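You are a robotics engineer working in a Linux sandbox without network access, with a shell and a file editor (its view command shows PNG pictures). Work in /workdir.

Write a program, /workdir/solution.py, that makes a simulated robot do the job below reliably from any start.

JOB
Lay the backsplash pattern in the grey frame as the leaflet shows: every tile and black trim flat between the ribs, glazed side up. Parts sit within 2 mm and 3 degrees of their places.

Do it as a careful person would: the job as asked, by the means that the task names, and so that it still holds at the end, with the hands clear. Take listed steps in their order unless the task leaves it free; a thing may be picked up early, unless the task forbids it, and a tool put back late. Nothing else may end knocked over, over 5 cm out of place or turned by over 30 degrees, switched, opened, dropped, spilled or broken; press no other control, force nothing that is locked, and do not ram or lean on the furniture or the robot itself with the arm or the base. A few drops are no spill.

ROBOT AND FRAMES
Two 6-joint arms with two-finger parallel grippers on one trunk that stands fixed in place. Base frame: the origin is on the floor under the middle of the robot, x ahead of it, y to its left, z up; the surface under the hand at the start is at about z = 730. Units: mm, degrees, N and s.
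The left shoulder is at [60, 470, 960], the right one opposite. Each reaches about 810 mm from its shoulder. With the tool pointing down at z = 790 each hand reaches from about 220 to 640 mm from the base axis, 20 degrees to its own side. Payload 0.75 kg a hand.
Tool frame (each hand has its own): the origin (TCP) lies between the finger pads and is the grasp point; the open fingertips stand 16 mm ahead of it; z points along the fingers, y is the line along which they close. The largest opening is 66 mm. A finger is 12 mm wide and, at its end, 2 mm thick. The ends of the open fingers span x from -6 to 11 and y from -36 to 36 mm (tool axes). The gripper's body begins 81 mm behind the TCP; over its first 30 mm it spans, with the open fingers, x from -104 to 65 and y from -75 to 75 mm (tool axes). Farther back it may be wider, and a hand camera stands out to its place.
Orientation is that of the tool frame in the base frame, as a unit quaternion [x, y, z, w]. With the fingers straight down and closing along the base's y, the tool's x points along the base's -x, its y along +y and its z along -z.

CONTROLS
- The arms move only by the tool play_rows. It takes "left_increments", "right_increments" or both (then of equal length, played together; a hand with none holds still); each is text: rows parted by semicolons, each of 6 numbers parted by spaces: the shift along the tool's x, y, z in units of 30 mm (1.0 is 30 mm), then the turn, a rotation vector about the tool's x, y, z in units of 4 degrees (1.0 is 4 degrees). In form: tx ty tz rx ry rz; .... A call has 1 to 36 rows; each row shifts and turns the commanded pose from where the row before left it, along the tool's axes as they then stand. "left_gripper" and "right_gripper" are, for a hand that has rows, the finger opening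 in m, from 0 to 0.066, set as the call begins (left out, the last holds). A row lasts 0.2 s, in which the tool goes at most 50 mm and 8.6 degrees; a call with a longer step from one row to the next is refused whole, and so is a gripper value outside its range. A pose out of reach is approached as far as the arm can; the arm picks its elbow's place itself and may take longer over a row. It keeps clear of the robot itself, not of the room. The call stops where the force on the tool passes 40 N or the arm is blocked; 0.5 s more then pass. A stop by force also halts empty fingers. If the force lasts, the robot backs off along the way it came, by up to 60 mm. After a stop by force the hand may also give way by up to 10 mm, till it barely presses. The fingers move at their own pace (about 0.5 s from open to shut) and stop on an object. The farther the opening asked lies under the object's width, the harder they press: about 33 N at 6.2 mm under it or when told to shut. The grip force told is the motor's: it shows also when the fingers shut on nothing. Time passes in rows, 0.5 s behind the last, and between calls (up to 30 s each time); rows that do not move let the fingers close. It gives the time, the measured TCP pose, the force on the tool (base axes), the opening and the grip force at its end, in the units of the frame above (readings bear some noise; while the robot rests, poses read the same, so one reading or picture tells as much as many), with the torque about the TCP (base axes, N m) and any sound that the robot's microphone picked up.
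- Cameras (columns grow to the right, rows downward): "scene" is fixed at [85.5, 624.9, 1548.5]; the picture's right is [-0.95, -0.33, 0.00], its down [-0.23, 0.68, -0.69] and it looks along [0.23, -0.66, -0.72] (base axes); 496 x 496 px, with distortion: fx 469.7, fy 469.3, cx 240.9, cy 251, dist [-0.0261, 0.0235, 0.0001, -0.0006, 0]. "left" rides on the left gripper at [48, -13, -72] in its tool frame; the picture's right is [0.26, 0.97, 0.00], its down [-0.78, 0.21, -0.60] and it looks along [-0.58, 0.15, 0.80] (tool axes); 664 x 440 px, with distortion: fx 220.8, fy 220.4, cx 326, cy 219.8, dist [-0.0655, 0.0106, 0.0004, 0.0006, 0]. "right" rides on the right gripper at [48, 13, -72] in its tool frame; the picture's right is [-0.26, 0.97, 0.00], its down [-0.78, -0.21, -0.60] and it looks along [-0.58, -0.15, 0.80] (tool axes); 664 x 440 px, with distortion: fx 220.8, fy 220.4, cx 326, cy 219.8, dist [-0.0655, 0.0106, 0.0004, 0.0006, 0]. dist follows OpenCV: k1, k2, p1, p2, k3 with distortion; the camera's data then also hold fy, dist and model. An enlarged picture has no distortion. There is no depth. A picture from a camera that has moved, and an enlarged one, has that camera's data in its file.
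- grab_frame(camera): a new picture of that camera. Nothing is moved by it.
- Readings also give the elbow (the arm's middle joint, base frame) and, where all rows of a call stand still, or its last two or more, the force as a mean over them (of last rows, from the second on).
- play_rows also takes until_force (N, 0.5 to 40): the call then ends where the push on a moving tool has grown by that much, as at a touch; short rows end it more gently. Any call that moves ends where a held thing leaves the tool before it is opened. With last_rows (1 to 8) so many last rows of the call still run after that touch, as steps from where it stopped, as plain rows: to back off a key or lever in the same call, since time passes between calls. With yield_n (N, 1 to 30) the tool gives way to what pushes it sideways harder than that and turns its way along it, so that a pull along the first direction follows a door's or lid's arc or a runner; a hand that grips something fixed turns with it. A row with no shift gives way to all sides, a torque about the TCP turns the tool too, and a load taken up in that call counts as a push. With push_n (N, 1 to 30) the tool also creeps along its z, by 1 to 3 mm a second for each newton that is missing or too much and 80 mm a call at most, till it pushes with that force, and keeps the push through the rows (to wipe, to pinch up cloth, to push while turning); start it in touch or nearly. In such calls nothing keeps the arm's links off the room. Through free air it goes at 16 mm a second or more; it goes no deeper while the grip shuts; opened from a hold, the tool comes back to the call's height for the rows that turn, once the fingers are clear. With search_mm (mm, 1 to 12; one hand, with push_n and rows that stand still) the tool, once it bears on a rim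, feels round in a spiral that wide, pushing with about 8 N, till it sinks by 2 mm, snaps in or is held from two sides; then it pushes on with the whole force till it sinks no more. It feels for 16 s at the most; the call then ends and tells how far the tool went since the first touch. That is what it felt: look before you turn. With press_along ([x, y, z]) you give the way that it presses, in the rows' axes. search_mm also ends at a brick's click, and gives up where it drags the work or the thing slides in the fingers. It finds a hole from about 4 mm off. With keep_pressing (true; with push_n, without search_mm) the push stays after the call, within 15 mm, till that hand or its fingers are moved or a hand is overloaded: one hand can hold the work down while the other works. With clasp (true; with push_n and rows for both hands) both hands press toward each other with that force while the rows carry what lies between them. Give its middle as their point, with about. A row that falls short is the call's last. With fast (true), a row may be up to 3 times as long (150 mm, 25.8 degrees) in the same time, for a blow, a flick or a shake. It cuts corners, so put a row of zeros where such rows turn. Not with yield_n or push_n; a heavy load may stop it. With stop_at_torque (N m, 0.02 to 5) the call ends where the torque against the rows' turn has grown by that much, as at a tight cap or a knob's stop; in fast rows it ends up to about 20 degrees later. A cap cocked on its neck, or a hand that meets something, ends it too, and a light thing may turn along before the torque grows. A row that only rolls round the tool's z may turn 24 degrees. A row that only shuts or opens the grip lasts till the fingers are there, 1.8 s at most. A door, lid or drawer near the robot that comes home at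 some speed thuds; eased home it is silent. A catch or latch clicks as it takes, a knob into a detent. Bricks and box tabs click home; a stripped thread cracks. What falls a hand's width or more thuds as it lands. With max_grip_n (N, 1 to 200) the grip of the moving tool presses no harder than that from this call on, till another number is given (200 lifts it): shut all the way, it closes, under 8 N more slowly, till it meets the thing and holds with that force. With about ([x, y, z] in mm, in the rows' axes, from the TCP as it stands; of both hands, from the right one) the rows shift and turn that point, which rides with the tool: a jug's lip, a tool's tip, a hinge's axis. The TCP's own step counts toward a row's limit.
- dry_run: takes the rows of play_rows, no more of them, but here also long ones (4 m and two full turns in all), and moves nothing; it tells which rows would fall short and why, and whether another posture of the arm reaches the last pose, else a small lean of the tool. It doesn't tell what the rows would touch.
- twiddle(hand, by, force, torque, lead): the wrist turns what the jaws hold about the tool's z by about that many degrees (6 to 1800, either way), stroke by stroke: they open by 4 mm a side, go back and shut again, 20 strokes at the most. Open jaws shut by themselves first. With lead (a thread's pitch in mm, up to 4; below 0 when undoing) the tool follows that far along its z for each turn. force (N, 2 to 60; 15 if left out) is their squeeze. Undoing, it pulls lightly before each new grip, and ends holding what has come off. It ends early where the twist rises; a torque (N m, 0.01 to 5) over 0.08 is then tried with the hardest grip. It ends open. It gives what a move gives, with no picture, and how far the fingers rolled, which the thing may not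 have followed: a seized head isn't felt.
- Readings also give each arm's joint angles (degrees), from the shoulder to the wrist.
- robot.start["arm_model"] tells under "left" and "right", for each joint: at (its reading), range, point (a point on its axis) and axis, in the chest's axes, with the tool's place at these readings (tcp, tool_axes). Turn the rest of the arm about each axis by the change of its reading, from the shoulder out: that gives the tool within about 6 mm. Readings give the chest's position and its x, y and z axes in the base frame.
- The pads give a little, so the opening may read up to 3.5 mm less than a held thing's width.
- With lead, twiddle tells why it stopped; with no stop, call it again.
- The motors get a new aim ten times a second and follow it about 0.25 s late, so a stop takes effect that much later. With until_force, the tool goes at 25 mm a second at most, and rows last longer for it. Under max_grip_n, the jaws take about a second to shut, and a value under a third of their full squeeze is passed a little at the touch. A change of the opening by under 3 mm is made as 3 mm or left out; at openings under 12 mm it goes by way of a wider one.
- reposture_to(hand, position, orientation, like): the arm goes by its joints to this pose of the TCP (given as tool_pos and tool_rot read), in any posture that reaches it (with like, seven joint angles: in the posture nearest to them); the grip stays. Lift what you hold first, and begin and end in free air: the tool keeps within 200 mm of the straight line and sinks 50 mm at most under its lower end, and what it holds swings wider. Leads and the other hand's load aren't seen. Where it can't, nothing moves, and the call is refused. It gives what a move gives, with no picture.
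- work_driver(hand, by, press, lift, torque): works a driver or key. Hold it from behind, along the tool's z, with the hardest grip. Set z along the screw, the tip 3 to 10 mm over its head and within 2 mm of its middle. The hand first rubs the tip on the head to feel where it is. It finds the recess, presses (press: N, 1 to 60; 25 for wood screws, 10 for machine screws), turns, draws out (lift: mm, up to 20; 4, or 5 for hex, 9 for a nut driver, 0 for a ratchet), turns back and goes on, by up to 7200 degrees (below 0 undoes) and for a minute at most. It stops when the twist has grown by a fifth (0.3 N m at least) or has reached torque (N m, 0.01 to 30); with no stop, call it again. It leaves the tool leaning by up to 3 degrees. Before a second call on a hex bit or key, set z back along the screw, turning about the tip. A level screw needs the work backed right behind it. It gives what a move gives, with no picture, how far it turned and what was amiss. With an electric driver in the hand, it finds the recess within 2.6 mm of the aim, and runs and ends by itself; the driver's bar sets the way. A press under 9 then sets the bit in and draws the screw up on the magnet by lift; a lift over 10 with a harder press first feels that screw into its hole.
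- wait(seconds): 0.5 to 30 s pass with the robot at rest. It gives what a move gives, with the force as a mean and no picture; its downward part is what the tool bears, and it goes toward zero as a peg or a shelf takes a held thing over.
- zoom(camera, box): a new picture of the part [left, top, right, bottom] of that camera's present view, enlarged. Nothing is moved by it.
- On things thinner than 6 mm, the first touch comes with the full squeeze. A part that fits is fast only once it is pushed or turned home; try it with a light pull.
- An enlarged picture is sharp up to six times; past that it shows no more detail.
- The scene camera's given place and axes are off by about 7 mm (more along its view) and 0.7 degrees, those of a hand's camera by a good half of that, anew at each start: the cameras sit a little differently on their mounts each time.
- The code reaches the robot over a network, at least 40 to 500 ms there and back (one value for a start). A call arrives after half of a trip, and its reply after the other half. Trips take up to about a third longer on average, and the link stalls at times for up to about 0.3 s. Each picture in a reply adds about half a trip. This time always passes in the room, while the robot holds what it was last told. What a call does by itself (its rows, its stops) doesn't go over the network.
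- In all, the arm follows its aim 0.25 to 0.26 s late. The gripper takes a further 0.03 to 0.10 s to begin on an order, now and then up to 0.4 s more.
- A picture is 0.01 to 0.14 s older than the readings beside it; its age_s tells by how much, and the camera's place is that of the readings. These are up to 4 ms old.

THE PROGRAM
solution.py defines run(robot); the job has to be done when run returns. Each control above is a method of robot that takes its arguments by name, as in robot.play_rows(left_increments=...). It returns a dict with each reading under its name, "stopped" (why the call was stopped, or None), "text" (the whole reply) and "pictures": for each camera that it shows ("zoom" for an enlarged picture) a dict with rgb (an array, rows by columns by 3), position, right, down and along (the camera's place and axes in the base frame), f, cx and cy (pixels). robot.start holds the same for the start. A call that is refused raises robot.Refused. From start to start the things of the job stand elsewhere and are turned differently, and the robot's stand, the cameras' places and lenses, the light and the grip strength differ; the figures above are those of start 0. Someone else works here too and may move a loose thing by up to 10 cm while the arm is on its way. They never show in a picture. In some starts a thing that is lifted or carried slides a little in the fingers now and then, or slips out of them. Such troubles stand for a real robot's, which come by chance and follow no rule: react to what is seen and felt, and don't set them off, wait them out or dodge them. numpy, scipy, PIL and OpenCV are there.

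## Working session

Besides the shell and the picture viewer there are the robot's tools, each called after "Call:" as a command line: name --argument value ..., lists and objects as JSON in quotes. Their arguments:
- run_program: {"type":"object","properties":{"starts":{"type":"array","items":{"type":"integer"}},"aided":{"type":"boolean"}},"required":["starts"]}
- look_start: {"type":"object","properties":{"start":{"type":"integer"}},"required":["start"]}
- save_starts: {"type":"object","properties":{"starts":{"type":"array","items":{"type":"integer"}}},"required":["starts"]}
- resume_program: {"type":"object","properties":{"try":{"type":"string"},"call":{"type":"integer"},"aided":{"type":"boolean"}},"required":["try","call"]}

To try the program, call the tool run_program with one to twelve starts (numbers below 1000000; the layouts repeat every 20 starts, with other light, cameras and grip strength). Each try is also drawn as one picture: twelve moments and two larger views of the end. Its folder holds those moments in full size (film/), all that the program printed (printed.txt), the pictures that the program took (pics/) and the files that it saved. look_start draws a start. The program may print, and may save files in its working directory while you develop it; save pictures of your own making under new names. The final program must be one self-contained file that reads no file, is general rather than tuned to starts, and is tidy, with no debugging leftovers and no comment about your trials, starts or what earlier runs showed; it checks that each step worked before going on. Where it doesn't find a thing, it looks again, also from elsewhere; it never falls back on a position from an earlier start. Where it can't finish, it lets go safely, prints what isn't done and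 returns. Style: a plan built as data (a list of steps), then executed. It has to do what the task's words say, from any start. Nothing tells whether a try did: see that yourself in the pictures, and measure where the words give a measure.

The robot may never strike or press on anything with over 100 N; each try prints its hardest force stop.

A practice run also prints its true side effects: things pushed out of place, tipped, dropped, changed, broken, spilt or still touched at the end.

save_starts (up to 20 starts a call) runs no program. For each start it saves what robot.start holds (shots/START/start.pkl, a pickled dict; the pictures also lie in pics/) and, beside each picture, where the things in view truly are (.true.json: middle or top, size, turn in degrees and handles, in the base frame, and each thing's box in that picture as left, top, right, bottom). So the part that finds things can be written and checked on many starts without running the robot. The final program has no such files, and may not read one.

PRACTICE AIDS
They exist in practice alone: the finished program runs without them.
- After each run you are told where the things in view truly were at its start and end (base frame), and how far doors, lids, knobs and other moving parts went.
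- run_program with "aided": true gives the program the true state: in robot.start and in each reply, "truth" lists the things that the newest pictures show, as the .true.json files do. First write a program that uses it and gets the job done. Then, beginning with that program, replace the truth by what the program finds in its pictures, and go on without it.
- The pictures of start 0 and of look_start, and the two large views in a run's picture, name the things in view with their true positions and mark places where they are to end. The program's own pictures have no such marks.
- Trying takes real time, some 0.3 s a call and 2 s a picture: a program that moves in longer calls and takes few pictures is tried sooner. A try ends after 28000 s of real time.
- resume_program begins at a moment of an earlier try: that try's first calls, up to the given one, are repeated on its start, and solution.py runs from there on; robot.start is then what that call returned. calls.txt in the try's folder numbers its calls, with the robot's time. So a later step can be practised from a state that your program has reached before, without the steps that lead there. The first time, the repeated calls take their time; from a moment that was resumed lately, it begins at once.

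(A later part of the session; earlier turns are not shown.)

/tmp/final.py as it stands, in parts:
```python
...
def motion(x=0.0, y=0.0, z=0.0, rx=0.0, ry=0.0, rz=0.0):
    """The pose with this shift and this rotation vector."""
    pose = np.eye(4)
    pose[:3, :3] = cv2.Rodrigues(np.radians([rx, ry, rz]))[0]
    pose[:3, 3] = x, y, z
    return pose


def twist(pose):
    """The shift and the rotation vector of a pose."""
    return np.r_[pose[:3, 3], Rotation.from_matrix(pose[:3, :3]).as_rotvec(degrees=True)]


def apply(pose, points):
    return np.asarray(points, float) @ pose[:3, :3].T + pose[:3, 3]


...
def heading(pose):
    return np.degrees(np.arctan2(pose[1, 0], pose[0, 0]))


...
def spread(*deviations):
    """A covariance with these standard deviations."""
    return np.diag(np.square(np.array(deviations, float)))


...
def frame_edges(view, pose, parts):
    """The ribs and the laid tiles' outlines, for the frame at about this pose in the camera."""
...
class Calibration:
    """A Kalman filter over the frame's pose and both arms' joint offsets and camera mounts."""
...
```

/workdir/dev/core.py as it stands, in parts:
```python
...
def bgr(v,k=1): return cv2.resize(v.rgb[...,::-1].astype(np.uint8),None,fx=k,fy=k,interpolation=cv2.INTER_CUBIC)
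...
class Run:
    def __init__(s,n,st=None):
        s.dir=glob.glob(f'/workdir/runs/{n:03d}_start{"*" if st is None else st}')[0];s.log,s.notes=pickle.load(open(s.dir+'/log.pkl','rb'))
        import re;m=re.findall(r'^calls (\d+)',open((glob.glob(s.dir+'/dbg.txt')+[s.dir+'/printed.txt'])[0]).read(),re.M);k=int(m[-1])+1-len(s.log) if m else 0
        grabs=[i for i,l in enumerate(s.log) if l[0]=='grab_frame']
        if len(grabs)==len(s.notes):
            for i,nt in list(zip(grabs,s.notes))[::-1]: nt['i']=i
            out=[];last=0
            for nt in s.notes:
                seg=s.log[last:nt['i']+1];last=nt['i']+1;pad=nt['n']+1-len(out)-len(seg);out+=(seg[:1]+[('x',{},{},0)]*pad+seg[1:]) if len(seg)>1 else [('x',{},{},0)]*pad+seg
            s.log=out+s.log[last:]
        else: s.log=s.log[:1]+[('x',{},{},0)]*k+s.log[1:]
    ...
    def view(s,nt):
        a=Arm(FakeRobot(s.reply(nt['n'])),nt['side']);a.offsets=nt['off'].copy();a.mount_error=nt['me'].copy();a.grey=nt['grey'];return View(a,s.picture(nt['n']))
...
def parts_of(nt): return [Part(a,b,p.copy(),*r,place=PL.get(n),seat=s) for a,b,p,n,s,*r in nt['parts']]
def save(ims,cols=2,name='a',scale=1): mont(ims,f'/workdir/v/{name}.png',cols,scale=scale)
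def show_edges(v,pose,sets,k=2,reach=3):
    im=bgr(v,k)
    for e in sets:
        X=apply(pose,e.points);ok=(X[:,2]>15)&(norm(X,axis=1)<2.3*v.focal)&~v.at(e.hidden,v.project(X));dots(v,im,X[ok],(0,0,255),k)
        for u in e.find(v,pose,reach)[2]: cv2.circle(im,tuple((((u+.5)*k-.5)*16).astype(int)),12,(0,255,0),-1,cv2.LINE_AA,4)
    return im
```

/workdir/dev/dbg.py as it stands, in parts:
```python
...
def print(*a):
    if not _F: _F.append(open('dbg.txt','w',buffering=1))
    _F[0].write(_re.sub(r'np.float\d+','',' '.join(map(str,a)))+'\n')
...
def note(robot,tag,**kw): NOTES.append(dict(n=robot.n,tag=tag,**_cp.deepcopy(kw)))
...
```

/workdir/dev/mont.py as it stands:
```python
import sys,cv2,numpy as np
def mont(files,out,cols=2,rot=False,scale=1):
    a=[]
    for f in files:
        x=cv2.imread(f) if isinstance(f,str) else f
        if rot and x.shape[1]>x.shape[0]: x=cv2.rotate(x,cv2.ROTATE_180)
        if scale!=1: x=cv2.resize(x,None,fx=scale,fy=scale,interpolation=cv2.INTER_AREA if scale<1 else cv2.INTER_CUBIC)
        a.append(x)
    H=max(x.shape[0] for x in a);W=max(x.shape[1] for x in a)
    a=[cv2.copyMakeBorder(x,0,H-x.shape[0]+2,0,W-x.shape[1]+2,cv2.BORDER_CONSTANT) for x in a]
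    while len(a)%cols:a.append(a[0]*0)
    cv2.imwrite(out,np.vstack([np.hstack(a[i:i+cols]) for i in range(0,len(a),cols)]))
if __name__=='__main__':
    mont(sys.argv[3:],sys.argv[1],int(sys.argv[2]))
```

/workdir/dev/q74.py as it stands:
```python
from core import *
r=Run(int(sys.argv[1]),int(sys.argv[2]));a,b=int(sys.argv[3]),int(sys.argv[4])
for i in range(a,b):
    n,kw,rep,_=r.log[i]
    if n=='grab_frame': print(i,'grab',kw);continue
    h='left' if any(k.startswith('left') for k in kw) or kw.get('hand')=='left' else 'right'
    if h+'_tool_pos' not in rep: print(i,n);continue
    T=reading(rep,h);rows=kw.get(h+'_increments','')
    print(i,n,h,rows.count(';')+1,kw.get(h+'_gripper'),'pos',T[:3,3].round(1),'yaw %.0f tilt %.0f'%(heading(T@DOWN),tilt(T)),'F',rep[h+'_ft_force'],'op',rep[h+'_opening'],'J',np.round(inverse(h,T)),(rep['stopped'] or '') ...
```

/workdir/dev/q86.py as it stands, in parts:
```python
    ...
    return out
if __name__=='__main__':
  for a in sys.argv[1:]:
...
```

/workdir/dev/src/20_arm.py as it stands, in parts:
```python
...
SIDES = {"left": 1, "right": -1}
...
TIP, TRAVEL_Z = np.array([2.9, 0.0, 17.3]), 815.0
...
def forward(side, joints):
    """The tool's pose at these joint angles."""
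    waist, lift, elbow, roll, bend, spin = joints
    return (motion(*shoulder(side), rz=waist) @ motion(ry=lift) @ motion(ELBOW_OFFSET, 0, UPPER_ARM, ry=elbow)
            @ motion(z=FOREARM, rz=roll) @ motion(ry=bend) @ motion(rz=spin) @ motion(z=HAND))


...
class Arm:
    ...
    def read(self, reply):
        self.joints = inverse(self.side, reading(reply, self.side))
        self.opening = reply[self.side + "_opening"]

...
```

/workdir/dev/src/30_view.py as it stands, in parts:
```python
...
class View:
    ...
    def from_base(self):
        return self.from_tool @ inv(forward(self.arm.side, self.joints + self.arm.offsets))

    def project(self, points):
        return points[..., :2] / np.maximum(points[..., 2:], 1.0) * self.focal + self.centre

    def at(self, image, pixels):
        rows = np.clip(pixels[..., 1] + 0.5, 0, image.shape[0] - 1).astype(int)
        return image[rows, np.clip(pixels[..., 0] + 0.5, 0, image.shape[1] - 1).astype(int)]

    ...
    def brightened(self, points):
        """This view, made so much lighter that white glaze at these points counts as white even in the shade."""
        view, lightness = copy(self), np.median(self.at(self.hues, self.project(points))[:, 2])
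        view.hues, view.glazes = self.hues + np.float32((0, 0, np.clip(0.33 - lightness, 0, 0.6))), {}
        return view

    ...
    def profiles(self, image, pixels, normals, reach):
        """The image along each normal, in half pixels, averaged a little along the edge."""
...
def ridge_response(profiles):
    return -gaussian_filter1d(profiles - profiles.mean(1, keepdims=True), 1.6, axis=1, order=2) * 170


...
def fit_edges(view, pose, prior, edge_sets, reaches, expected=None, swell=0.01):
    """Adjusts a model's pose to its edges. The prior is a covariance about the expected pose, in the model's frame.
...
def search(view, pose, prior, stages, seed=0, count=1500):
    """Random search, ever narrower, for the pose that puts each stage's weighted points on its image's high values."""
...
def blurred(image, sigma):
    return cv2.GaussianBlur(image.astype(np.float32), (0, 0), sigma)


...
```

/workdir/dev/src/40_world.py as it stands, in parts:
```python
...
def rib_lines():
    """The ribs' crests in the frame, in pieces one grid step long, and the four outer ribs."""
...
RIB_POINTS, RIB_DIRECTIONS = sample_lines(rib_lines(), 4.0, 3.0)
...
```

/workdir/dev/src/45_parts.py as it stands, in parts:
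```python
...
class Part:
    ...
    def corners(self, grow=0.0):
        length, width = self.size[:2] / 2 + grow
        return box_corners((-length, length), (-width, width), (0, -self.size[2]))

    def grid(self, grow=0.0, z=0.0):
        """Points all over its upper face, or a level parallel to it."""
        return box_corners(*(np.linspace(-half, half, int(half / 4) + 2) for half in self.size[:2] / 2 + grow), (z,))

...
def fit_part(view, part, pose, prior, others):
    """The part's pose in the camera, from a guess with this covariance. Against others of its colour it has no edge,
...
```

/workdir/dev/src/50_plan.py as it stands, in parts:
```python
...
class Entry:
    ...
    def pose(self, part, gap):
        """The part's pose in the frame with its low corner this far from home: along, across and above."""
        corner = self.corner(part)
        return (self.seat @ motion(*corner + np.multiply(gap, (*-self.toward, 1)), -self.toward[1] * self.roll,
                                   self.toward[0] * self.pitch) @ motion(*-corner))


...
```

View /workdir/v/a.png

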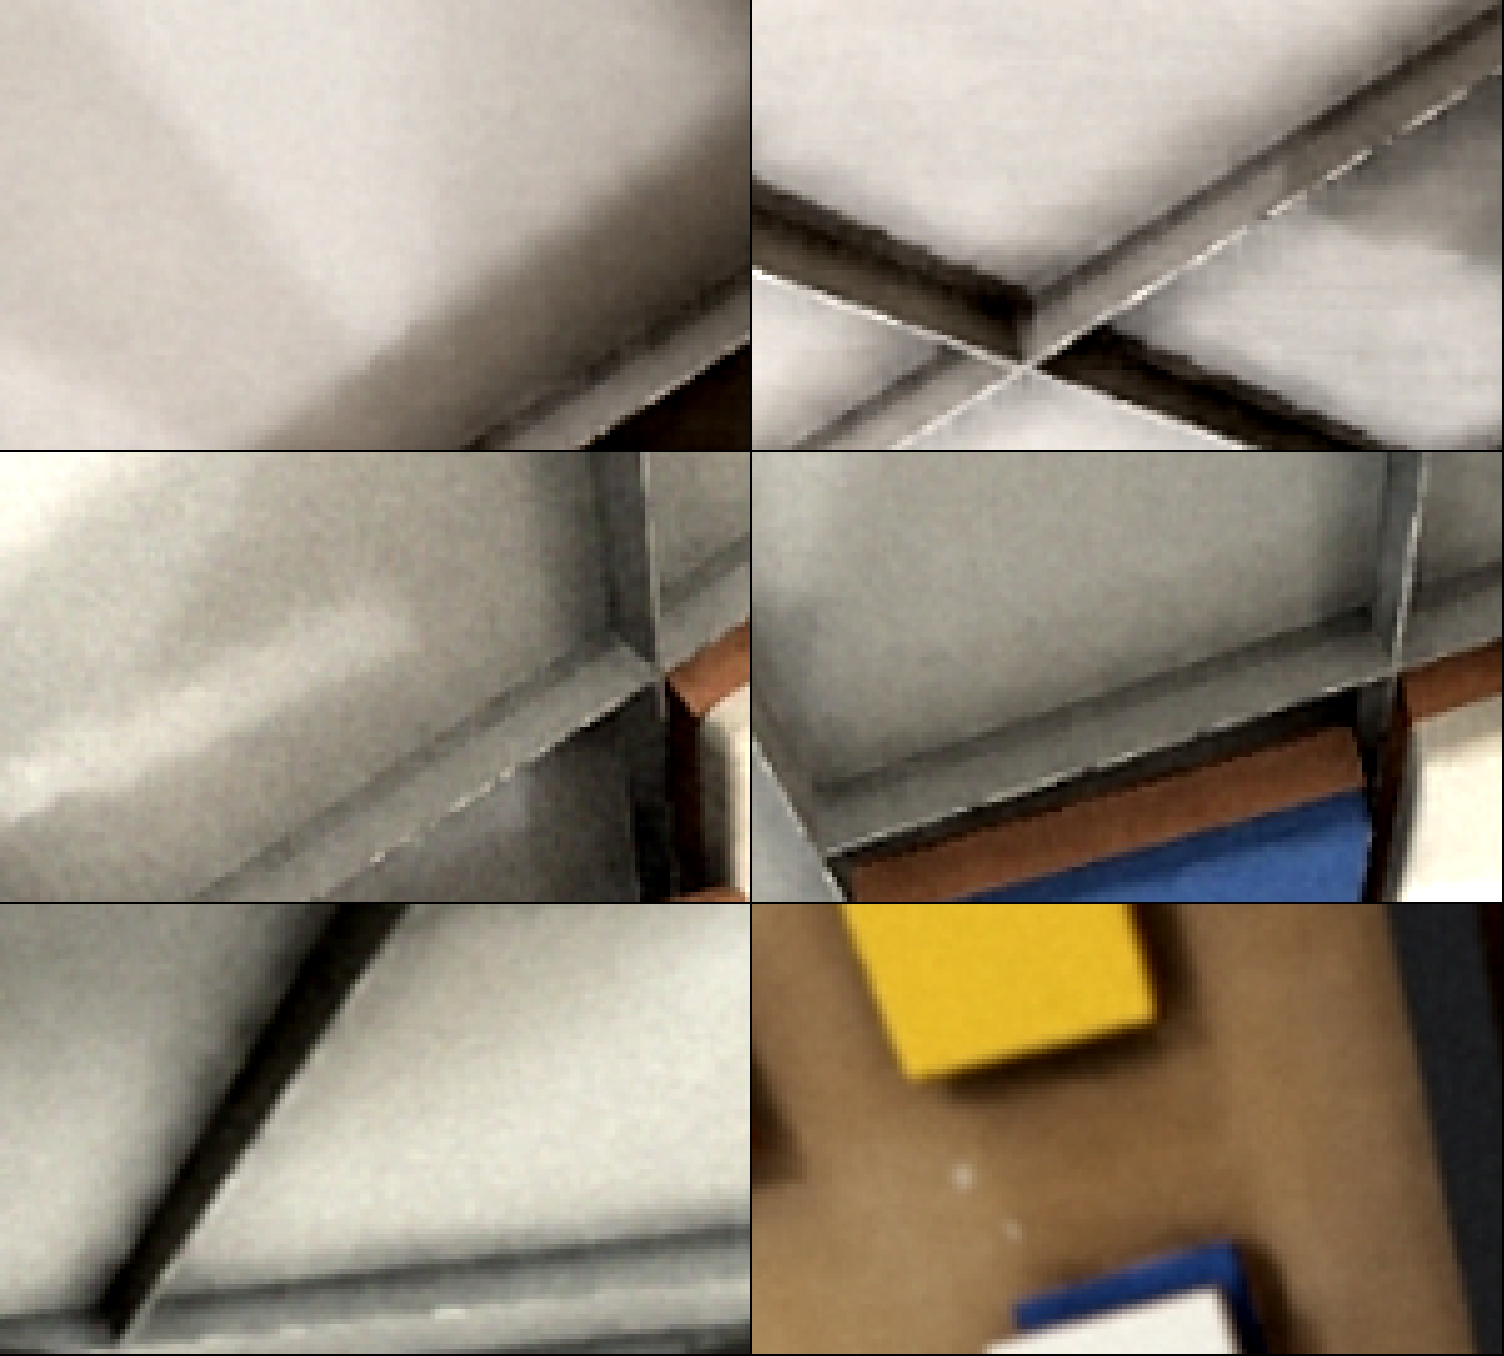

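```bash
cd /workdir/dev; cat > q93.py <<'E'
from core import *
import random
random.seed(1);acc={}
for d in sorted(glob.glob('/workdir/runs/03[467]_start*'))[::2]:
    n,s=os.path.basename(d).split('_start');r=Run(int(n),int(s))
    nts=[x for x in r.notes if x['tag'] in('hover','landed','laid','at') and x['grey'] is not None and sum(p[3] is not None for p in x['parts'])<8]
    for nt in random.sample(nts,min(8,len(nts))):
        v=r.view(nt);ps=parts_of(nt);pose=v.from_base@nt['frame'];es=frame_edges(v,pose,ps)
        fit=fit_edges(v,pose,spread(2,2,2,.4,.4,.4),es,(6,4,3,3))
        if fit.support<0.9 or fit.agreeing<100: continue
        e=es[0];X=apply(fit.pose,e.points);u=v.project(X);f=v.project(apply(fit.pose,e.points-(0,0,5)));t=v.project(apply(fit.pose,e.points+.1*e.directions))-u
        nr=t[:,::-1]*(-1,1)/norm(t,axis=1)[:,None];w=((f-u)*nr).sum(1);nr*=np.sign(w)[:,None];w=abs(w)
        ok=(X[:,2]>15)&(norm(X,axis=1)<500)&~v.at(e.hidden,u)&~v.at(e.hidden,f)
        if not ok.any(): continue
        P=v.profiles(v.light,u[ok],nr[ok],22);R=ridge_response(P)
        for p,q,k in zip(P,R,w[ok]): acc.setdefault(int(round(k)),[]).append((p-p[44],q))
np.set_printoptions(precision=1,linewidth=250)
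print('px    ',np.arange(-5,19).astype(float))
for k in sorted(acc):
    if len(acc[k])>40:
        A=np.array(acc[k]);print(k,len(A),np.median(A[:,1,34:82:2],0))
E
python3 q93.py
```

```text
px     [-5. -4. -3. -2. -1.  0.  1.  2.  3.  4.  5.  6.  7.  8.  9. 10. 11. 12. 13. 14. 15. 16. 17. 18.]
0 1007 [-0.2 -0.3 -1.6 -3.2  1.4  6.3  1.9 -1.9 -1.  -0.4 -0.3 -0.1  0.1  0.1  0.1  0.1  0.1  0.1  0.1  0.1  0.1  0.1  0.1  0.1]
1 1640 [-0.  -0.1 -0.5 -1.8  0.9  4.9  0.4 -3.3 -1.   0.  -0.2 -0.1  0.1  0.2  0.2  0.1  0.1  0.1  0.1  0.1  0.1  0.1  0.1  0. ]
2 2162 [ 0.1 -0.1 -0.4 -1.   1.2  4.4  0.7 -4.  -2.5  0.1  0.6 -0.  -0.   0.2  0.2  0.2  0.1  0.1  0.1  0.1  0.1  0.1  0.1  0.1]
3 3223 [ 0.  -0.  -0.2 -0.3  1.7  4.4  0.2 -3.7 -3.  -1.9  0.7  1.1  0.1 -0.   0.2  0.3  0.3  0.2  0.1  0.1  0.1  0.1  0.1  0.1]
4 3285 [ 0.   0.  -0.2 -0.3  1.5  4.2  0.6 -3.  -1.6 -2.8 -1.9  1.4  1.6  0.2 -0.   0.2  0.3  0.2  0.2  0.1  0.1  0.1  0.1  0.1]
5 1507 [ 0.  -0.  -0.3 -0.6  1.7  4.7  0.9 -3.  -1.1  0.2 -1.9 -2.2 -0.2  1.2  0.3 -0.   0.1  0.3  0.3  0.2  0.1  0.1  0.1  0.1]
6 1055 [ 0.  -0.  -0.3 -0.4  1.7  4.5  0.8 -3.  -1.2  0.7  0.3 -2.1 -2.4 -0.4  1.1  0.2 -0.1  0.1  0.3  0.3  0.2  0.1  0.1  0.1]
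7 831 [-0.   0.  -0.3 -0.4  1.5  4.5  0.9 -3.2 -1.3  0.7  0.9  0.  -2.4 -3.2 -0.3  1.6  0.5 -0.1  0.   0.2  0.3  0.3  0.2  0.1]
8 585 [ 0.  -0.  -0.5 -1.   1.3  4.7  0.9 -2.8 -0.9  0.6  0.7  0.7 -0.2 -2.2 -3.  -0.7  1.2  0.6 -0.  -0.   0.2  0.3  0.3  0.2]
9 463 [ 0.1  0.  -0.4 -1.   1.1  4.8  0.9 -2.7 -1.   0.5  0.7  0.8  0.5 -0.8 -2.8 -3.2 -0.4  1.5  0.7 -0.1  0.   0.3  0.3  0.3]
10 322 [ 0.1  0.  -0.4 -1.1  1.4  4.5  0.6 -3.  -1.2  0.4  0.6  0.8  1.   0.3 -1.3 -3.1 -3.3 -0.6  1.8  0.8 -0.1 -0.   0.3  0.4]
11 204 [ 0.  -0.  -0.4 -0.9  1.6  4.7  0.3 -3.1 -1.1  0.3  0.5  0.6  0.9  0.9 -0.1 -1.2 -2.7 -3.5 -0.9  2.2  0.9 -0.1 -0.   0.3]
12 89 [ 0.   0.  -0.4 -1.1  2.1  5.4 -0.1 -3.9 -1.3  0.4  0.4  0.4  0.7  1.   0.8 -0.3 -1.2 -2.6 -3.5 -0.5  1.9  0.6 -0.2 -0.1]
13 46 [-0.   0.  -0.5 -1.3  2.5  6.1 -0.2 -5.  -1.4  0.4  0.3  0.2  0.4  0.5  0.8  0.7 -0.4 -0.7 -1.  -2.5 -1.6  0.5  0.8 -0.6]
```

```bash
cd /workdir/dev; cp -r src src_old8; cat > q94.py <<'E'
from core import *
import random
def dataset(pat,per,seed,maxlaid=20,tags=('hover','landed','seated','laid')):
    random.seed(seed)
    for d in sorted(glob.glob('/workdir/runs/'+pat)):
        n,s=os.path.basename(d).split('_start')
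        if not os.path.exists(d+'/log.pkl') or s=='2020': continue
        r=Run(int(n),int(s))
        nts=[x for x in r.notes if x['tag'] in tags and x['grey'] is not None and sum(p[3] is not None for p in x['parts'])<maxlaid]
        for nt in random.sample(nts,min(per,len(nts))): yield f'{n}:{s}:{nt["n"]}',r,nt
def relief_terms(view,pose,hidden):
    feet=RIB_POINTS-(0,0,5);X=apply(pose,RIB_POINTS)
    ok=(X[:,2]>15)&(norm(X,axis=1)<2.3*view.focal)&~view.at(hidden,view.project(X))
    near=cv2.dilate(np.uint8(hidden),np.ones((3,3),np.uint8))>0
    relief=np.clip(blurred(view.light,0.7)-blurred(view.light,2.0),-0.03,0.03)*~near
    return relief,np.vstack([RIB_POINTS[ok],feet[ok]]),np.repeat([1.,-1.],ok.sum())
def score(view,pose,es):
    rel,P,W=relief_terms(view,pose,es[0].hidden);return (view.at(blurred(rel,0.5),view.project(apply(pose,P)))*W).sum()
def v0(view,pose,prior,ps): return fit_edges(view,pose,prior,frame_edges(view,pose,ps),(6,4,3,3,3))
def v1(view,pose,prior,ps):
    es=frame_edges(view,pose,ps);rel,P,W=relief_terms(view,pose,es[0].hidden)
    st=[(w,[(blurred(rel,b),P,W)]) for w,b in((1,2.5),(.5,1.6),(.25,1),(.1,.7))]
    start=search(view,pose,prior+spread(1.5,1.5,1.5,.3,.3,.3),st,count=500)
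    return fit_edges(view,start,prior,frame_edges(view,start,ps),(3,3,3),pose)
def lin(view,pose,prior,es,R=16,count=600):
    e=es[0];seen=apply(pose,e.points);u=view.project(seen);t=view.project(apply(pose,e.points+.1*e.directions))-u
    nr=t[:,::-1]*(-1,1)/(norm(t,axis=1)[:,None]+1e-12);ok=(seen[:,2]>15)&(norm(seen,axis=1)<2.3*view.focal)&~view.at(e.hidden,u)
    if ok.sum()<5: return pose
    P,seen,u,nr=e.points[ok],seen[ok],u[ok],nr[ok];f=view.project(apply(pose,P-(0,0,5)));w=((f-u)*nr).sum(1)
    f=u+nr*(np.sign(w)*np.maximum(abs(w)-.3,2))[:,None]
    S=np.tanh(ridge_response(view.profiles(view.light,u,nr,R))/4)-np.tanh(ridge_response(view.profiles(view.light,f,nr,R))/4)
    sl=np.c_[nr,-(nr*seen[:,:2]).sum(1)/seen[:,2]]*(view.focal/seen[:,2:])@pose[:3,:3];J=np.c_[sl,np.radians(np.cross(P,sl))]
    rnd=np.random.default_rng(0);root=np.linalg.cholesky(prior+spread(1.5,1.5,1.5,.3,.3,.3));best=np.zeros((1,6))
    for width,b in((1,4),(.5,3),(.25,2),(.12,1),(.06,.5)):
        T=best[rnd.integers(len(best),size=count)]+rnd.normal(size=(count,6))@root.T*width
        Sb=gaussian_filter1d(S,b,axis=1);idx=np.clip(np.round(2*(T@J.T+R)).astype(int),0,4*R)
        best=T[np.argsort(-Sb[np.arange(len(P)),idx].sum(1))[:20]]
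    return pose@motion(*best[0])
def v2(view,pose,prior,ps):
    start=lin(view,pose,prior,frame_edges(view,pose,ps));return fit_edges(view,start,prior,frame_edges(view,start,ps),(3,3,3),pose)
def expect(v,nt):
    arms={h:(v.arm if h==v.arm.side else copy(v.arm)) for h in SIDES}
    for h,a in arms.items():
        if a is not v.arm: a.offsets=a.offsets.copy();a.mount_error=a.mount_error.copy()
    c=Calibration(arms);c.frame_state=np.r_[nt['frame'][:3,3],heading(nt['frame'])];c.covariance=nt['cov'];return c.expect(v)
if __name__=='__main__':
    V=[v0,v1,v2];rnd=np.random.default_rng(0);E=[];T=np.zeros(3)
    for name,r,nt in dataset('03[47]_start*',int(sys.argv[1]),int(sys.argv[2]),int(sys.argv[3])):
        v=r.view(nt);ps=parts_of(nt);pose,prior=expect(v,nt);tip=apply(inv(pose)@v.from_tool,TIP);es=frame_edges(v,pose,ps)
        starts=[pose]+[pose@motion(*tip)@motion(*rnd.normal(size=6)*(2,2,1.5,.3,.3,.3))@motion(*-tip) for _ in range(2)]
        F=[]
        for i,f in enumerate(V):
            t=time.time();F.append([f(v,s,prior,ps) for s in starts]);T[i]+=time.time()-t
        ref=max((f for fs in F for f in fs),key=lambda f:score(v,f.pose,es))
        err=np.array([[norm(apply(f.pose,tip)-apply(ref.pose,tip)) for f in fs] for fs in F]);E.append(err)
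        if err[:,0].max()>1.5 or err[1:].max()>2: print(name,nt['tag'],ref.agreeing,ref.visible,err.round(1).tolist(),[fs[0].agreeing for fs in F],flush=True)
    E=np.array(E);print(len(E),'>1.5:',(E>1.5).mean(0),'median',np.median(E,0),T/len(E)/3)
E
time python3 q94.py 8 0 7
```

```text
034:200:143 hover 326 348 [[2.5, 2.5, 0.0], [1.8, 2.5, 0.0], [2.5, 2.5, 0.0]] [330, 299, 330]
034:202:112 landed 123 144 [[3.5, 0.0, 3.1], [1.8, 0.0, 1.5], [2.1, 0.0, 1.6]] [124, 118, 117]
034:202:140 laid 169 211 [[4.3, 6.7, 4.4], [0.0, 0.3, 0.2], [0.0, 0.3, 0.2]] [150, 169, 170]
034:324:243 seated 241 245 [[0.3, 0.0, 0.4], [3.4, 3.2, 3.7], [0.3, 0.0, 0.5]] [248, 221, 248]
034:324:258 hover 359 361 [[0.0, 0.3, 0.0], [0.0, 2.3, 0.0], [0.0, 0.3, 0.0]] [365, 365, 365]
034:324:73 laid 210 221 [[0.0, 2.5, 0.4], [0.0, 0.3, 0.4], [0.0, 2.3, 0.4]] [210, 210, 210]
034:324:241 landed 263 264 [[0.3, 0.0, 0.2], [3.1, 3.1, 2.5], [0.3, 0.0, 0.2]] [263, 231, 263]
034:343:215 laid 428 455 [[0.0, 4.5, 0.4], [0.0, 3.4, 0.4], [0.0, 5.2, 0.4]] [428, 425, 425]
034:343:212 seated 300 306 [[0.1, 3.9, 0.3], [0.1, 3.9, 0.3], [0.1, 0.0, 0.3]] [304, 303, 303]
034:346:243 landed 271 288 [[0.0, 0.1, 0.1], [2.4, 2.2, 1.5], [0.0, 2.2, 0.1]] [271, 251, 271]
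034:346:144 seated 108 127 [[0.3, 0.0, 2.5], [0.3, 0.1, 2.6], [0.3, 0.0, 0.5]] [107, 107, 107]
034:346:266 landed 295 303 [[0.0, 3.7, 0.1], [0.0, 2.8, 0.8], [0.0, 0.2, 0.1]] [295, 295, 295]
034:346:261 hover 330 340 [[0.1, 0.4, 0.0], [0.1, 3.0, 2.9], [0.1, 0.4, 0.0]] [329, 329, 328]
034:372:191 landed 275 309 [[3.4, 3.4, 0.3], [0.0, 0.8, 0.3], [3.4, 3.4, 0.3]] [286, 275, 292]
034:380:155 landed 301 323 [[2.5, 2.5, 2.5], [0.0, 0.2, 2.5], [2.5, 2.5, 2.5]] [302, 301, 302]
034:380:194 laid 445 470 [[0.2, 0.0, 0.4], [0.2, 0.0, 3.3], [0.2, 0.0, 0.4]] [443, 445, 444]
034:386:121 landed 59 109 [[0.4, 4.6, 6.3], [0.4, 0.0, 5.4], [0.4, 0.0, 5.0]] [54, 54, 54]
034:386:172 seated 294 307 [[0.0, 0.0, 0.1], [0.0, 2.4, 0.1], [0.0, 0.0, 0.1]] [294, 293, 294]
034:386:168 landed 245 294 [[2.7, 4.9, 2.5], [0.2, 2.8, 0.0], [2.7, 2.8, 0.0]] [273, 242, 273]
034:399:203 laid 289 304 [[0.0, 1.2, 0.2], [0.1, 3.5, 0.5], [0.0, 1.2, 0.2]] [290, 258, 289]
034:399:200 seated 210 231 [[3.4, 3.3, 3.5], [0.1, 0.2, 0.0], [1.6, 0.9, 0.0]] [232, 214, 210]
037:2024:294 landed 260 274 [[0.0, 0.1, 2.6], [3.6, 0.1, 2.8], [0.0, 0.1, 2.6]] [260, 224, 260]
037:2026:247 seated 282 288 [[0.0, 7.2, 0.0], [0.0, 7.2, 0.0], [0.0, 7.2, 0.0]] [282, 282, 282]
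037:2026:166 landed 289 318 [[2.7, 0.0, 2.7], [0.8, 0.0, 0.3], [2.7, 0.0, 2.7]] [293, 277, 293]
037:2026:190 landed 305 311 [[0.2, 0.2, 4.3], [0.2, 0.2, 0.0], [0.2, 0.2, 4.3]] [304, 304, 304]
037:2026:159 hover 305 342 [[0.3, 0.3, 0.4], [0.0, 2.2, 1.9], [0.3, 0.3, 0.4]] [327, 305, 327]
037:2027:95 seated 129 188 [[4.0, 5.4, 3.9], [4.0, 7.8, 3.9], [3.9, 4.3, 0.0]] [146, 145, 150]
037:2027:98 seated 152 183 [[0.0, 0.7, 3.7], [0.0, 0.7, 0.2], [1.8, 0.7, 1.4]] [152, 150, 151]
037:2028:55 seated 156 183 [[0.0, 2.5, 5.7], [0.0, 2.6, 5.7], [0.0, 3.2, 4.3]] [156, 156, 156]
037:2034:136 seated 233 238 [[0.0, 0.6, 0.2], [0.0, 0.6, 0.2], [0.0, 2.5, 0.2]] [233, 233, 233]
160 >1.5: [[0.06 0.24 0.18]
 [0.04 0.11 0.09]
 [0.06 0.07 0.07]] median [[0.06 0.2  0.22]
 [0.06 0.15 0.18]
 [0.06 0.13 0.18]] [0.06 0.13 0.08]
real	2m45.624s
user	2m54.125s
sys	0m1.247s
```

```bash
cd /workdir/dev; cat > q95.py <<'E'
exec(open('q94.py').read().split("if __name__")[0])
def tables(view,pose,es,R):
    out=[]
    for k,e in enumerate(es):
        seen=apply(pose,e.points);u=view.project(seen);t=view.project(apply(pose,e.points+.1*e.directions))-u
        nr=t[:,::-1]*(-1,1)/(norm(t,axis=1)[:,None]+1e-12);ok=(seen[:,2]>15)&(norm(seen,axis=1)<2.3*view.focal)&~view.at(e.hidden,u)
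        if ok.sum()<1: continue
        P,seen,u,nr=e.points[ok],seen[ok],u[ok],nr[ok]
        S=np.tanh(e.response(view.profiles(e.image,u,nr,R))/4)
        if k==0:
            f=view.project(apply(pose,P-(0,0,5)));w=((f-u)*nr).sum(1);f=u+nr*(np.sign(w)*np.maximum(abs(w)-.3,2))[:,None]
            S=S-np.tanh(ridge_response(view.profiles(view.light,f,nr,R))/4)
        else: S=gaussian_filter1d(np.maximum(S,0),2,axis=1)*1.0
        sl=np.c_[nr,-(nr*seen[:,:2]).sum(1)/seen[:,2]]*(view.focal/seen[:,2:])@pose[:3,:3];out.append((S,np.c_[sl,np.radians(np.cross(P,sl))]))
    return [np.vstack(x) for x in zip(*out)]
def lin(view,pose,prior,es,R=20,count=1000):
    S,J=tables(view,pose,es,R)
    rnd=np.random.default_rng(0);root=np.linalg.cholesky(prior);best=np.zeros((1,6))
    for width,b in((1,4),(.6,3),(.35,2),(.2,1.5),(.1,1),(.05,.5)):
        Z=best[rnd.integers(len(best),size=count)]+rnd.normal(size=(count,6))*width
        Sb=gaussian_filter1d(S,b,axis=1);idx=np.clip(np.round(2*(Z@root.T@J.T+R)).astype(int),0,4*R)
        best=Z[np.argsort((Z**2).sum(1)/2-Sb[np.arange(len(S)),idx].sum(1))[:20]]
    return pose@motion(*root@best[0])
def v3(view,pose,prior,ps):
    wide=prior+spread(1.5,1.5,1.5,.3,.3,.3)
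    start=lin(view,pose,wide,frame_edges(view,pose,ps));return fit_edges(view,start,wide,frame_edges(view,start,ps),(3,3,3),pose)
def score(view,pose,es): return tables(view,pose,es,6)[0][:,12].sum()
if __name__=='__main__':
    V=[v0,v2,v3];rnd=np.random.default_rng(0);E=[];T=np.zeros(3)
    for name,r,nt in dataset('03[47]_start*',int(sys.argv[1]),int(sys.argv[2]),int(sys.argv[3])):
        v=r.view(nt);ps=parts_of(nt);pose,prior=expect(v,nt);tip=apply(inv(pose)@v.from_tool,TIP);es=frame_edges(v,pose,ps)
        starts=[pose]+[pose@motion(*tip)@motion(*rnd.normal(size=6)*(1.5,1.5,1.2,.3,.3,.3))@motion(*-tip) for _ in range(2)]
        F=[]
        for i,f in enumerate(V):
            t=time.time();F.append([f(v,s,prior,ps) for s in starts]);T[i]+=time.time()-t
        ref=max((f for fs in F for f in fs),key=lambda f:score(v,f.pose,es))
        err=np.array([[norm(apply(f.pose,tip)-apply(ref.pose,tip)) for f in fs] for fs in F]);E.append(err)
        if err[:,0].max()>1.5 or err[2:].max()>2: print(name,nt['tag'],ref.agreeing,ref.visible,err.round(1).tolist(),[fs[0].agreeing for fs in F],[round(score(v,fs[0].pose,es)) for fs in F],round(score(v,ref.pose,es)),flush=True)
    E=np.array(E);print(len(E),'>1.5:',(E>1.5).mean(0),'median',np.median(E,0),T/len(E)/3)
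E
(python3 q95.py 8 0 7 > /tmp/a.txt &  python3 q95.py 8 1 20 > /tmp/b.txt; wait); cat /tmp/a.txt /tmp/b.txt
```

```text
034:202:112 landed 129 146 [[3.7, 0.2, 3.3], [2.1, 0.2, 2.5], [0.1, 0.0, 1.6]] [124, 120, 126] [122, 124, 129] 131
034:202:140 laid 172 211 [[4.5, 6.9, 4.6], [0.2, 4.2, 0.4], [0.1, 0.0, 0.1]] [150, 170, 172] [131, 193, 197] 198
037:2027:101 laid 154 179 [[2.0, 2.8, 2.4], [2.0, 2.8, 2.4], [0.0, 0.1, 1.1]] [176, 177, 154] [117, 119, 160] 160
037:2027:95 seated 148 182 [[0.3, 0.6, 0.3], [0.3, 0.9, 0.3], [0.0, 0.2, 4.0]] [146, 150, 148] [121, 122, 134] 134
037:2027:98 seated 141 189 [[4.1, 4.6, 4.4], [4.1, 4.8, 6.0], [0.0, 3.6, 1.1]] [152, 153, 141] [124, 125, 175] 175
160 >1.5: [[0.03 0.09 0.14]
 [0.02 0.09 0.09]
 [0.   0.01 0.01]] median [[0.06 0.14 0.14]
 [0.06 0.15 0.14]
 [0.05 0.06 0.05]] [0.07 0.18 0.18]
034:332:51 seated 120 129 [[0.0, 4.2, 2.0], [0.0, 0.0, 2.0], [0.0, 0.0, 2.0]] [119, 119, 119] [127, 127, 127] 127
034:399:512 landed 98 98 [[0.1, 1.4, 1.6], [0.0, 1.4, 1.7], [3.1, 3.4, 3.2]] [99, 98, 98] [76, 77, 75] 77
037:2027:98 seated 141 189 [[4.1, 4.1, 3.8], [4.1, 4.1, 3.8], [0.0, 3.5, 0.6]] [152, 153, 141] [124, 125, 175] 175
037:2027:101 laid 154 179 [[2.0, 3.6, 2.3], [2.0, 4.5, 5.5], [0.0, 0.1, 0.1]] [176, 177, 154] [117, 119, 160] 160
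037:2027:95 seated 129 184 [[4.2, 6.7, 4.0], [4.2, 6.8, 4.0], [4.0, 0.0, 3.7]] [146, 150, 148] [121, 122, 134] 168
160 >1.5: [[0.02 0.07 0.09]
 [0.02 0.04 0.06]
 [0.01 0.01 0.02]] median [[0.08 0.17 0.21]
 [0.08 0.16 0.19]
 [0.06 0.07 0.08]] [0.1  0.22 0.21]
```

```bash
cd /workdir/dev; cat > q96.py <<'E'
exec(open('q95.py').read().split("\nif __name__")[0])
ims=[]
for a in sys.argv[1:]:
    n,s,c=map(int,a.split(':'));r=Run(n,s);nt=r.note(c);v=r.view(nt);ps=parts_of(nt);pose,prior=expect(v,nt)
    for f in (v0,v3):
        fit=f(v,pose,prior,ps);print(a,fit.agreeing,fit.visible,twist(inv(pose)@fit.pose))
        ims.append(show_edges(v,fit.pose,frame_edges(v,fit.pose,ps),2)[40:-400,140:-140])
save(ims,2,scale=0.8)
E
python3 q96.py 37:2027:89 37:2027:101 37:2034:54
```

```text
37:2027:89 123 176 [ 0.06 -0.15  0.24  0.01 -0.06 -0.03]
37:2027:89 124 176 [ 0.05 -0.15  0.16 -0.02 -0.12 -0.04]
37:2027:101 176 183 [-0.85 -0.06  0.12 -0.05  0.1  -0.32]
37:2027:101 154 179 [-1.74  0.22  0.34 -0.03 -0.06 -0.74]
37:2034:54 148 170 [ 1.7  -0.34  0.08 -0.22 -0.15  0.52]
37:2034:54 148 170 [ 1.74 -0.33 -0.05 -0.25 -0.25  0.54]
```

View /workdir/v/a.png

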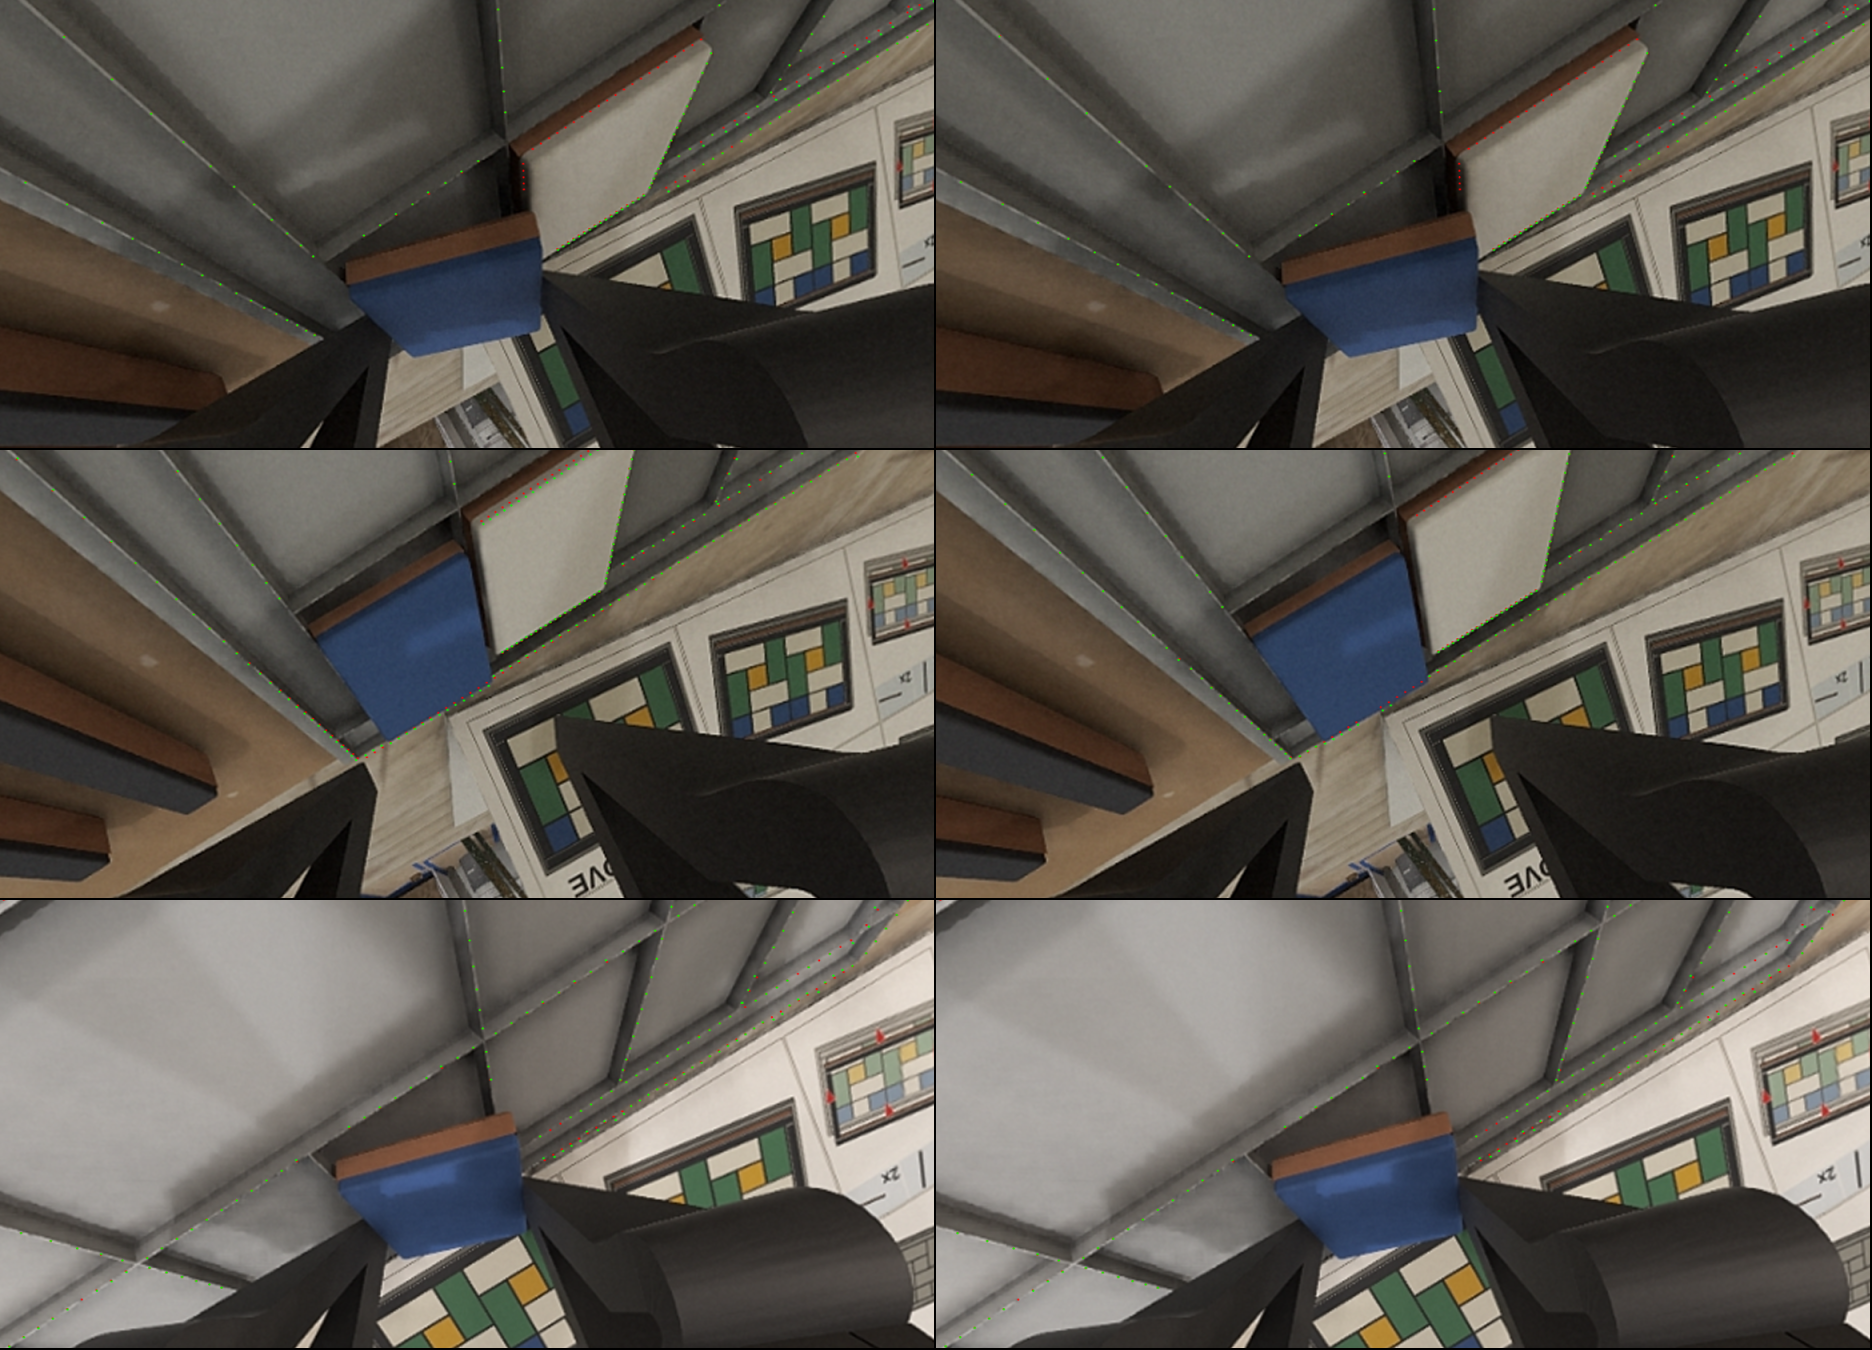

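```bash
cd /workdir/dev; cat > q97.py <<'E'
exec(open('q95.py').read().split("\nif __name__")[0])
ims=[]
def line(v,im,a,b,col,k):
    u=v.project(np.array([a,b]));u=((u+.5)*k-.5);cv2.line(im,tuple((u[0]*16).astype(int)),tuple((u[1]*16).astype(int)),col,1,cv2.LINE_AA,4)
for a in sys.argv[1:]:
    n,s,c=map(int,a.split(':'));r=Run(n,s);nt=r.note(c);v=r.view(nt);ps=parts_of(nt);pose,prior=expect(v,nt)
    fit=v3(v,pose,prior,ps);tip=apply(forward(v.arm.side,v.joints+v.arm.offsets),TIP)
    p=min((p for p in ps if not p.place),key=lambda p:norm(p.pose[:3,3]-tip));pp=v.from_base@p.pose
    vv=v.brightened(apply(pp,p.grid(-8))) if p.colour=='white' else v
    f2=fit_part(vv,p,pp,spread(3,3,3,1.2,1.2,2),[o for o in ps if o is not p]);rel=inv(fit.pose)@f2.pose
    print(a,fit.agreeing,fit.visible,'eye',inv(fit.pose)[:3,3],'tile',twist(rel),'\n bottom',apply(rel,p.corners()[1::2]).round(1).tolist(), np.sqrt(np.diag(inv(fit.information))))
    k=5;im=bgr(v,k);C=apply(f2.pose,p.corners())
    for i,j in itertools.combinations(range(8),2):
        if bin(i^j).count('1')==1: line(v,im,C[i],C[j],(0,255,255),k)
    for A,B in rib_lines():
        for z,col in((0,(0,255,0)),(5,(255,0,255))):
            X=apply(fit.pose,np.array([A,B])-(0,0,z))
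            if X[:,2].min()>10: line(v,im,*X,col,k)
    c=(v.project(f2.pose[None,:3,3])[0]*k).astype(int);ims.append(im[max(0,c[1]-520):c[1]+200,c[0]-480:c[0]+480])
save(ims,2)
E
python3 q97.py 37:2034:59 37:2034:62; python3 q74.py 37 2034 49 63
```

```text
37:2034:59 147 178 eye [-17.2  -33.75  70.72] tile [ 73.18 -29.85  22.36  21.43  -5.42   0.76] 
 bottom [[52.5, -46.3, 0.9], [51.2, -4.4, 17.3], [97.3, -46.5, 5.2], [96.0, -4.6, 21.6]] [0.1  0.12 0.17 0.06 0.14 0.07]
37:2034:62 229 233 eye [-14.42 -34.15 106.17] tile [ 75.5  -23.44  14.62  -0.34  -6.92   0.6 ] 
 bottom [[54.8, -46.2, 0.1], [54.4, -1.2, -0.1], [99.5, -45.8, 5.6], [99.1, -0.8, 5.3]] [0.1  0.15 0.19 0.05 0.11 0.06]
49 grab {'camera': 'right'}
50 play_rows right 1 None pos [577.8   6.2 787.6] yaw -12 tilt 41 F [9.5, 10.1, -4.3] op 44.0 J [ 46.  64.  45. -23.  34.  66.]   []
51 play_rows right 3 None pos [577.1   5.8 791.6] yaw -12 tilt 40 F [2.1, 2.6, -6.7] op 44.0 J [ 46.  64.  44. -23.  35.  65.]   []
52 play_rows right 1 None pos [579.8   6.8 792.9] yaw -13 tilt 41 F [-8.0, -8.2, 2.7] op 44.0 J [ 46.  64.  44. -23.  34.  66.]   []
53 play_rows right 3 None pos [580.3   7.9 785.6] yaw -13 tilt 42 F [-4.6, -5.0, 2.7] op 44.0 J [ 46.  65.  44. -24.  33.  67.]   []
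54 grab {'camera': 'right'}
55 play_rows right 2 None pos [578.5   6.2 785.5] yaw -12 tilt 42 F [10.9, 12.3, -4.7] op 44.0 J [ 46.  64.  46. -24.  32.  66.]   []
56 play_rows right 2 None pos [578.    5.6 785.3] yaw -12 tilt 41 F [5.6, 6.5, -2.9] op 44.0 J [ 46.  64.  46. -24.  32.  66.]   []
57 play_rows right 2 None pos [577.9   5.5 785.2] yaw -12 tilt 41 F [1.4, 2.9, 5.2] op 44.0 J [ 46.  64.  47. -24.  32.  67.]   []
58 play_rows right 1 None pos [577.6   5.8 785.1] yaw -12 tilt 42 F [0.9, 2.7, 4.5] op 44.0 J [ 46.  64.  47. -24.  32.  66.]   []
59 grab {'camera': 'right'}
60 play_rows right 1 0.053 pos [577.5   5.9 785.1] yaw -12 tilt 41 F [3.9, 4.0, -0.6] op 53.0 J [ 46.  64.  47. -24.  32.  66.]   []
61 play_rows right 3 None pos [579.8   6.1 820.8] yaw -12 tilt 42 F [10.5, 11.3, -5.1] op 53.0 J [ 46.  60.  47. -22.  35.  64.]   []
62 grab {'camera': 'right'}
```

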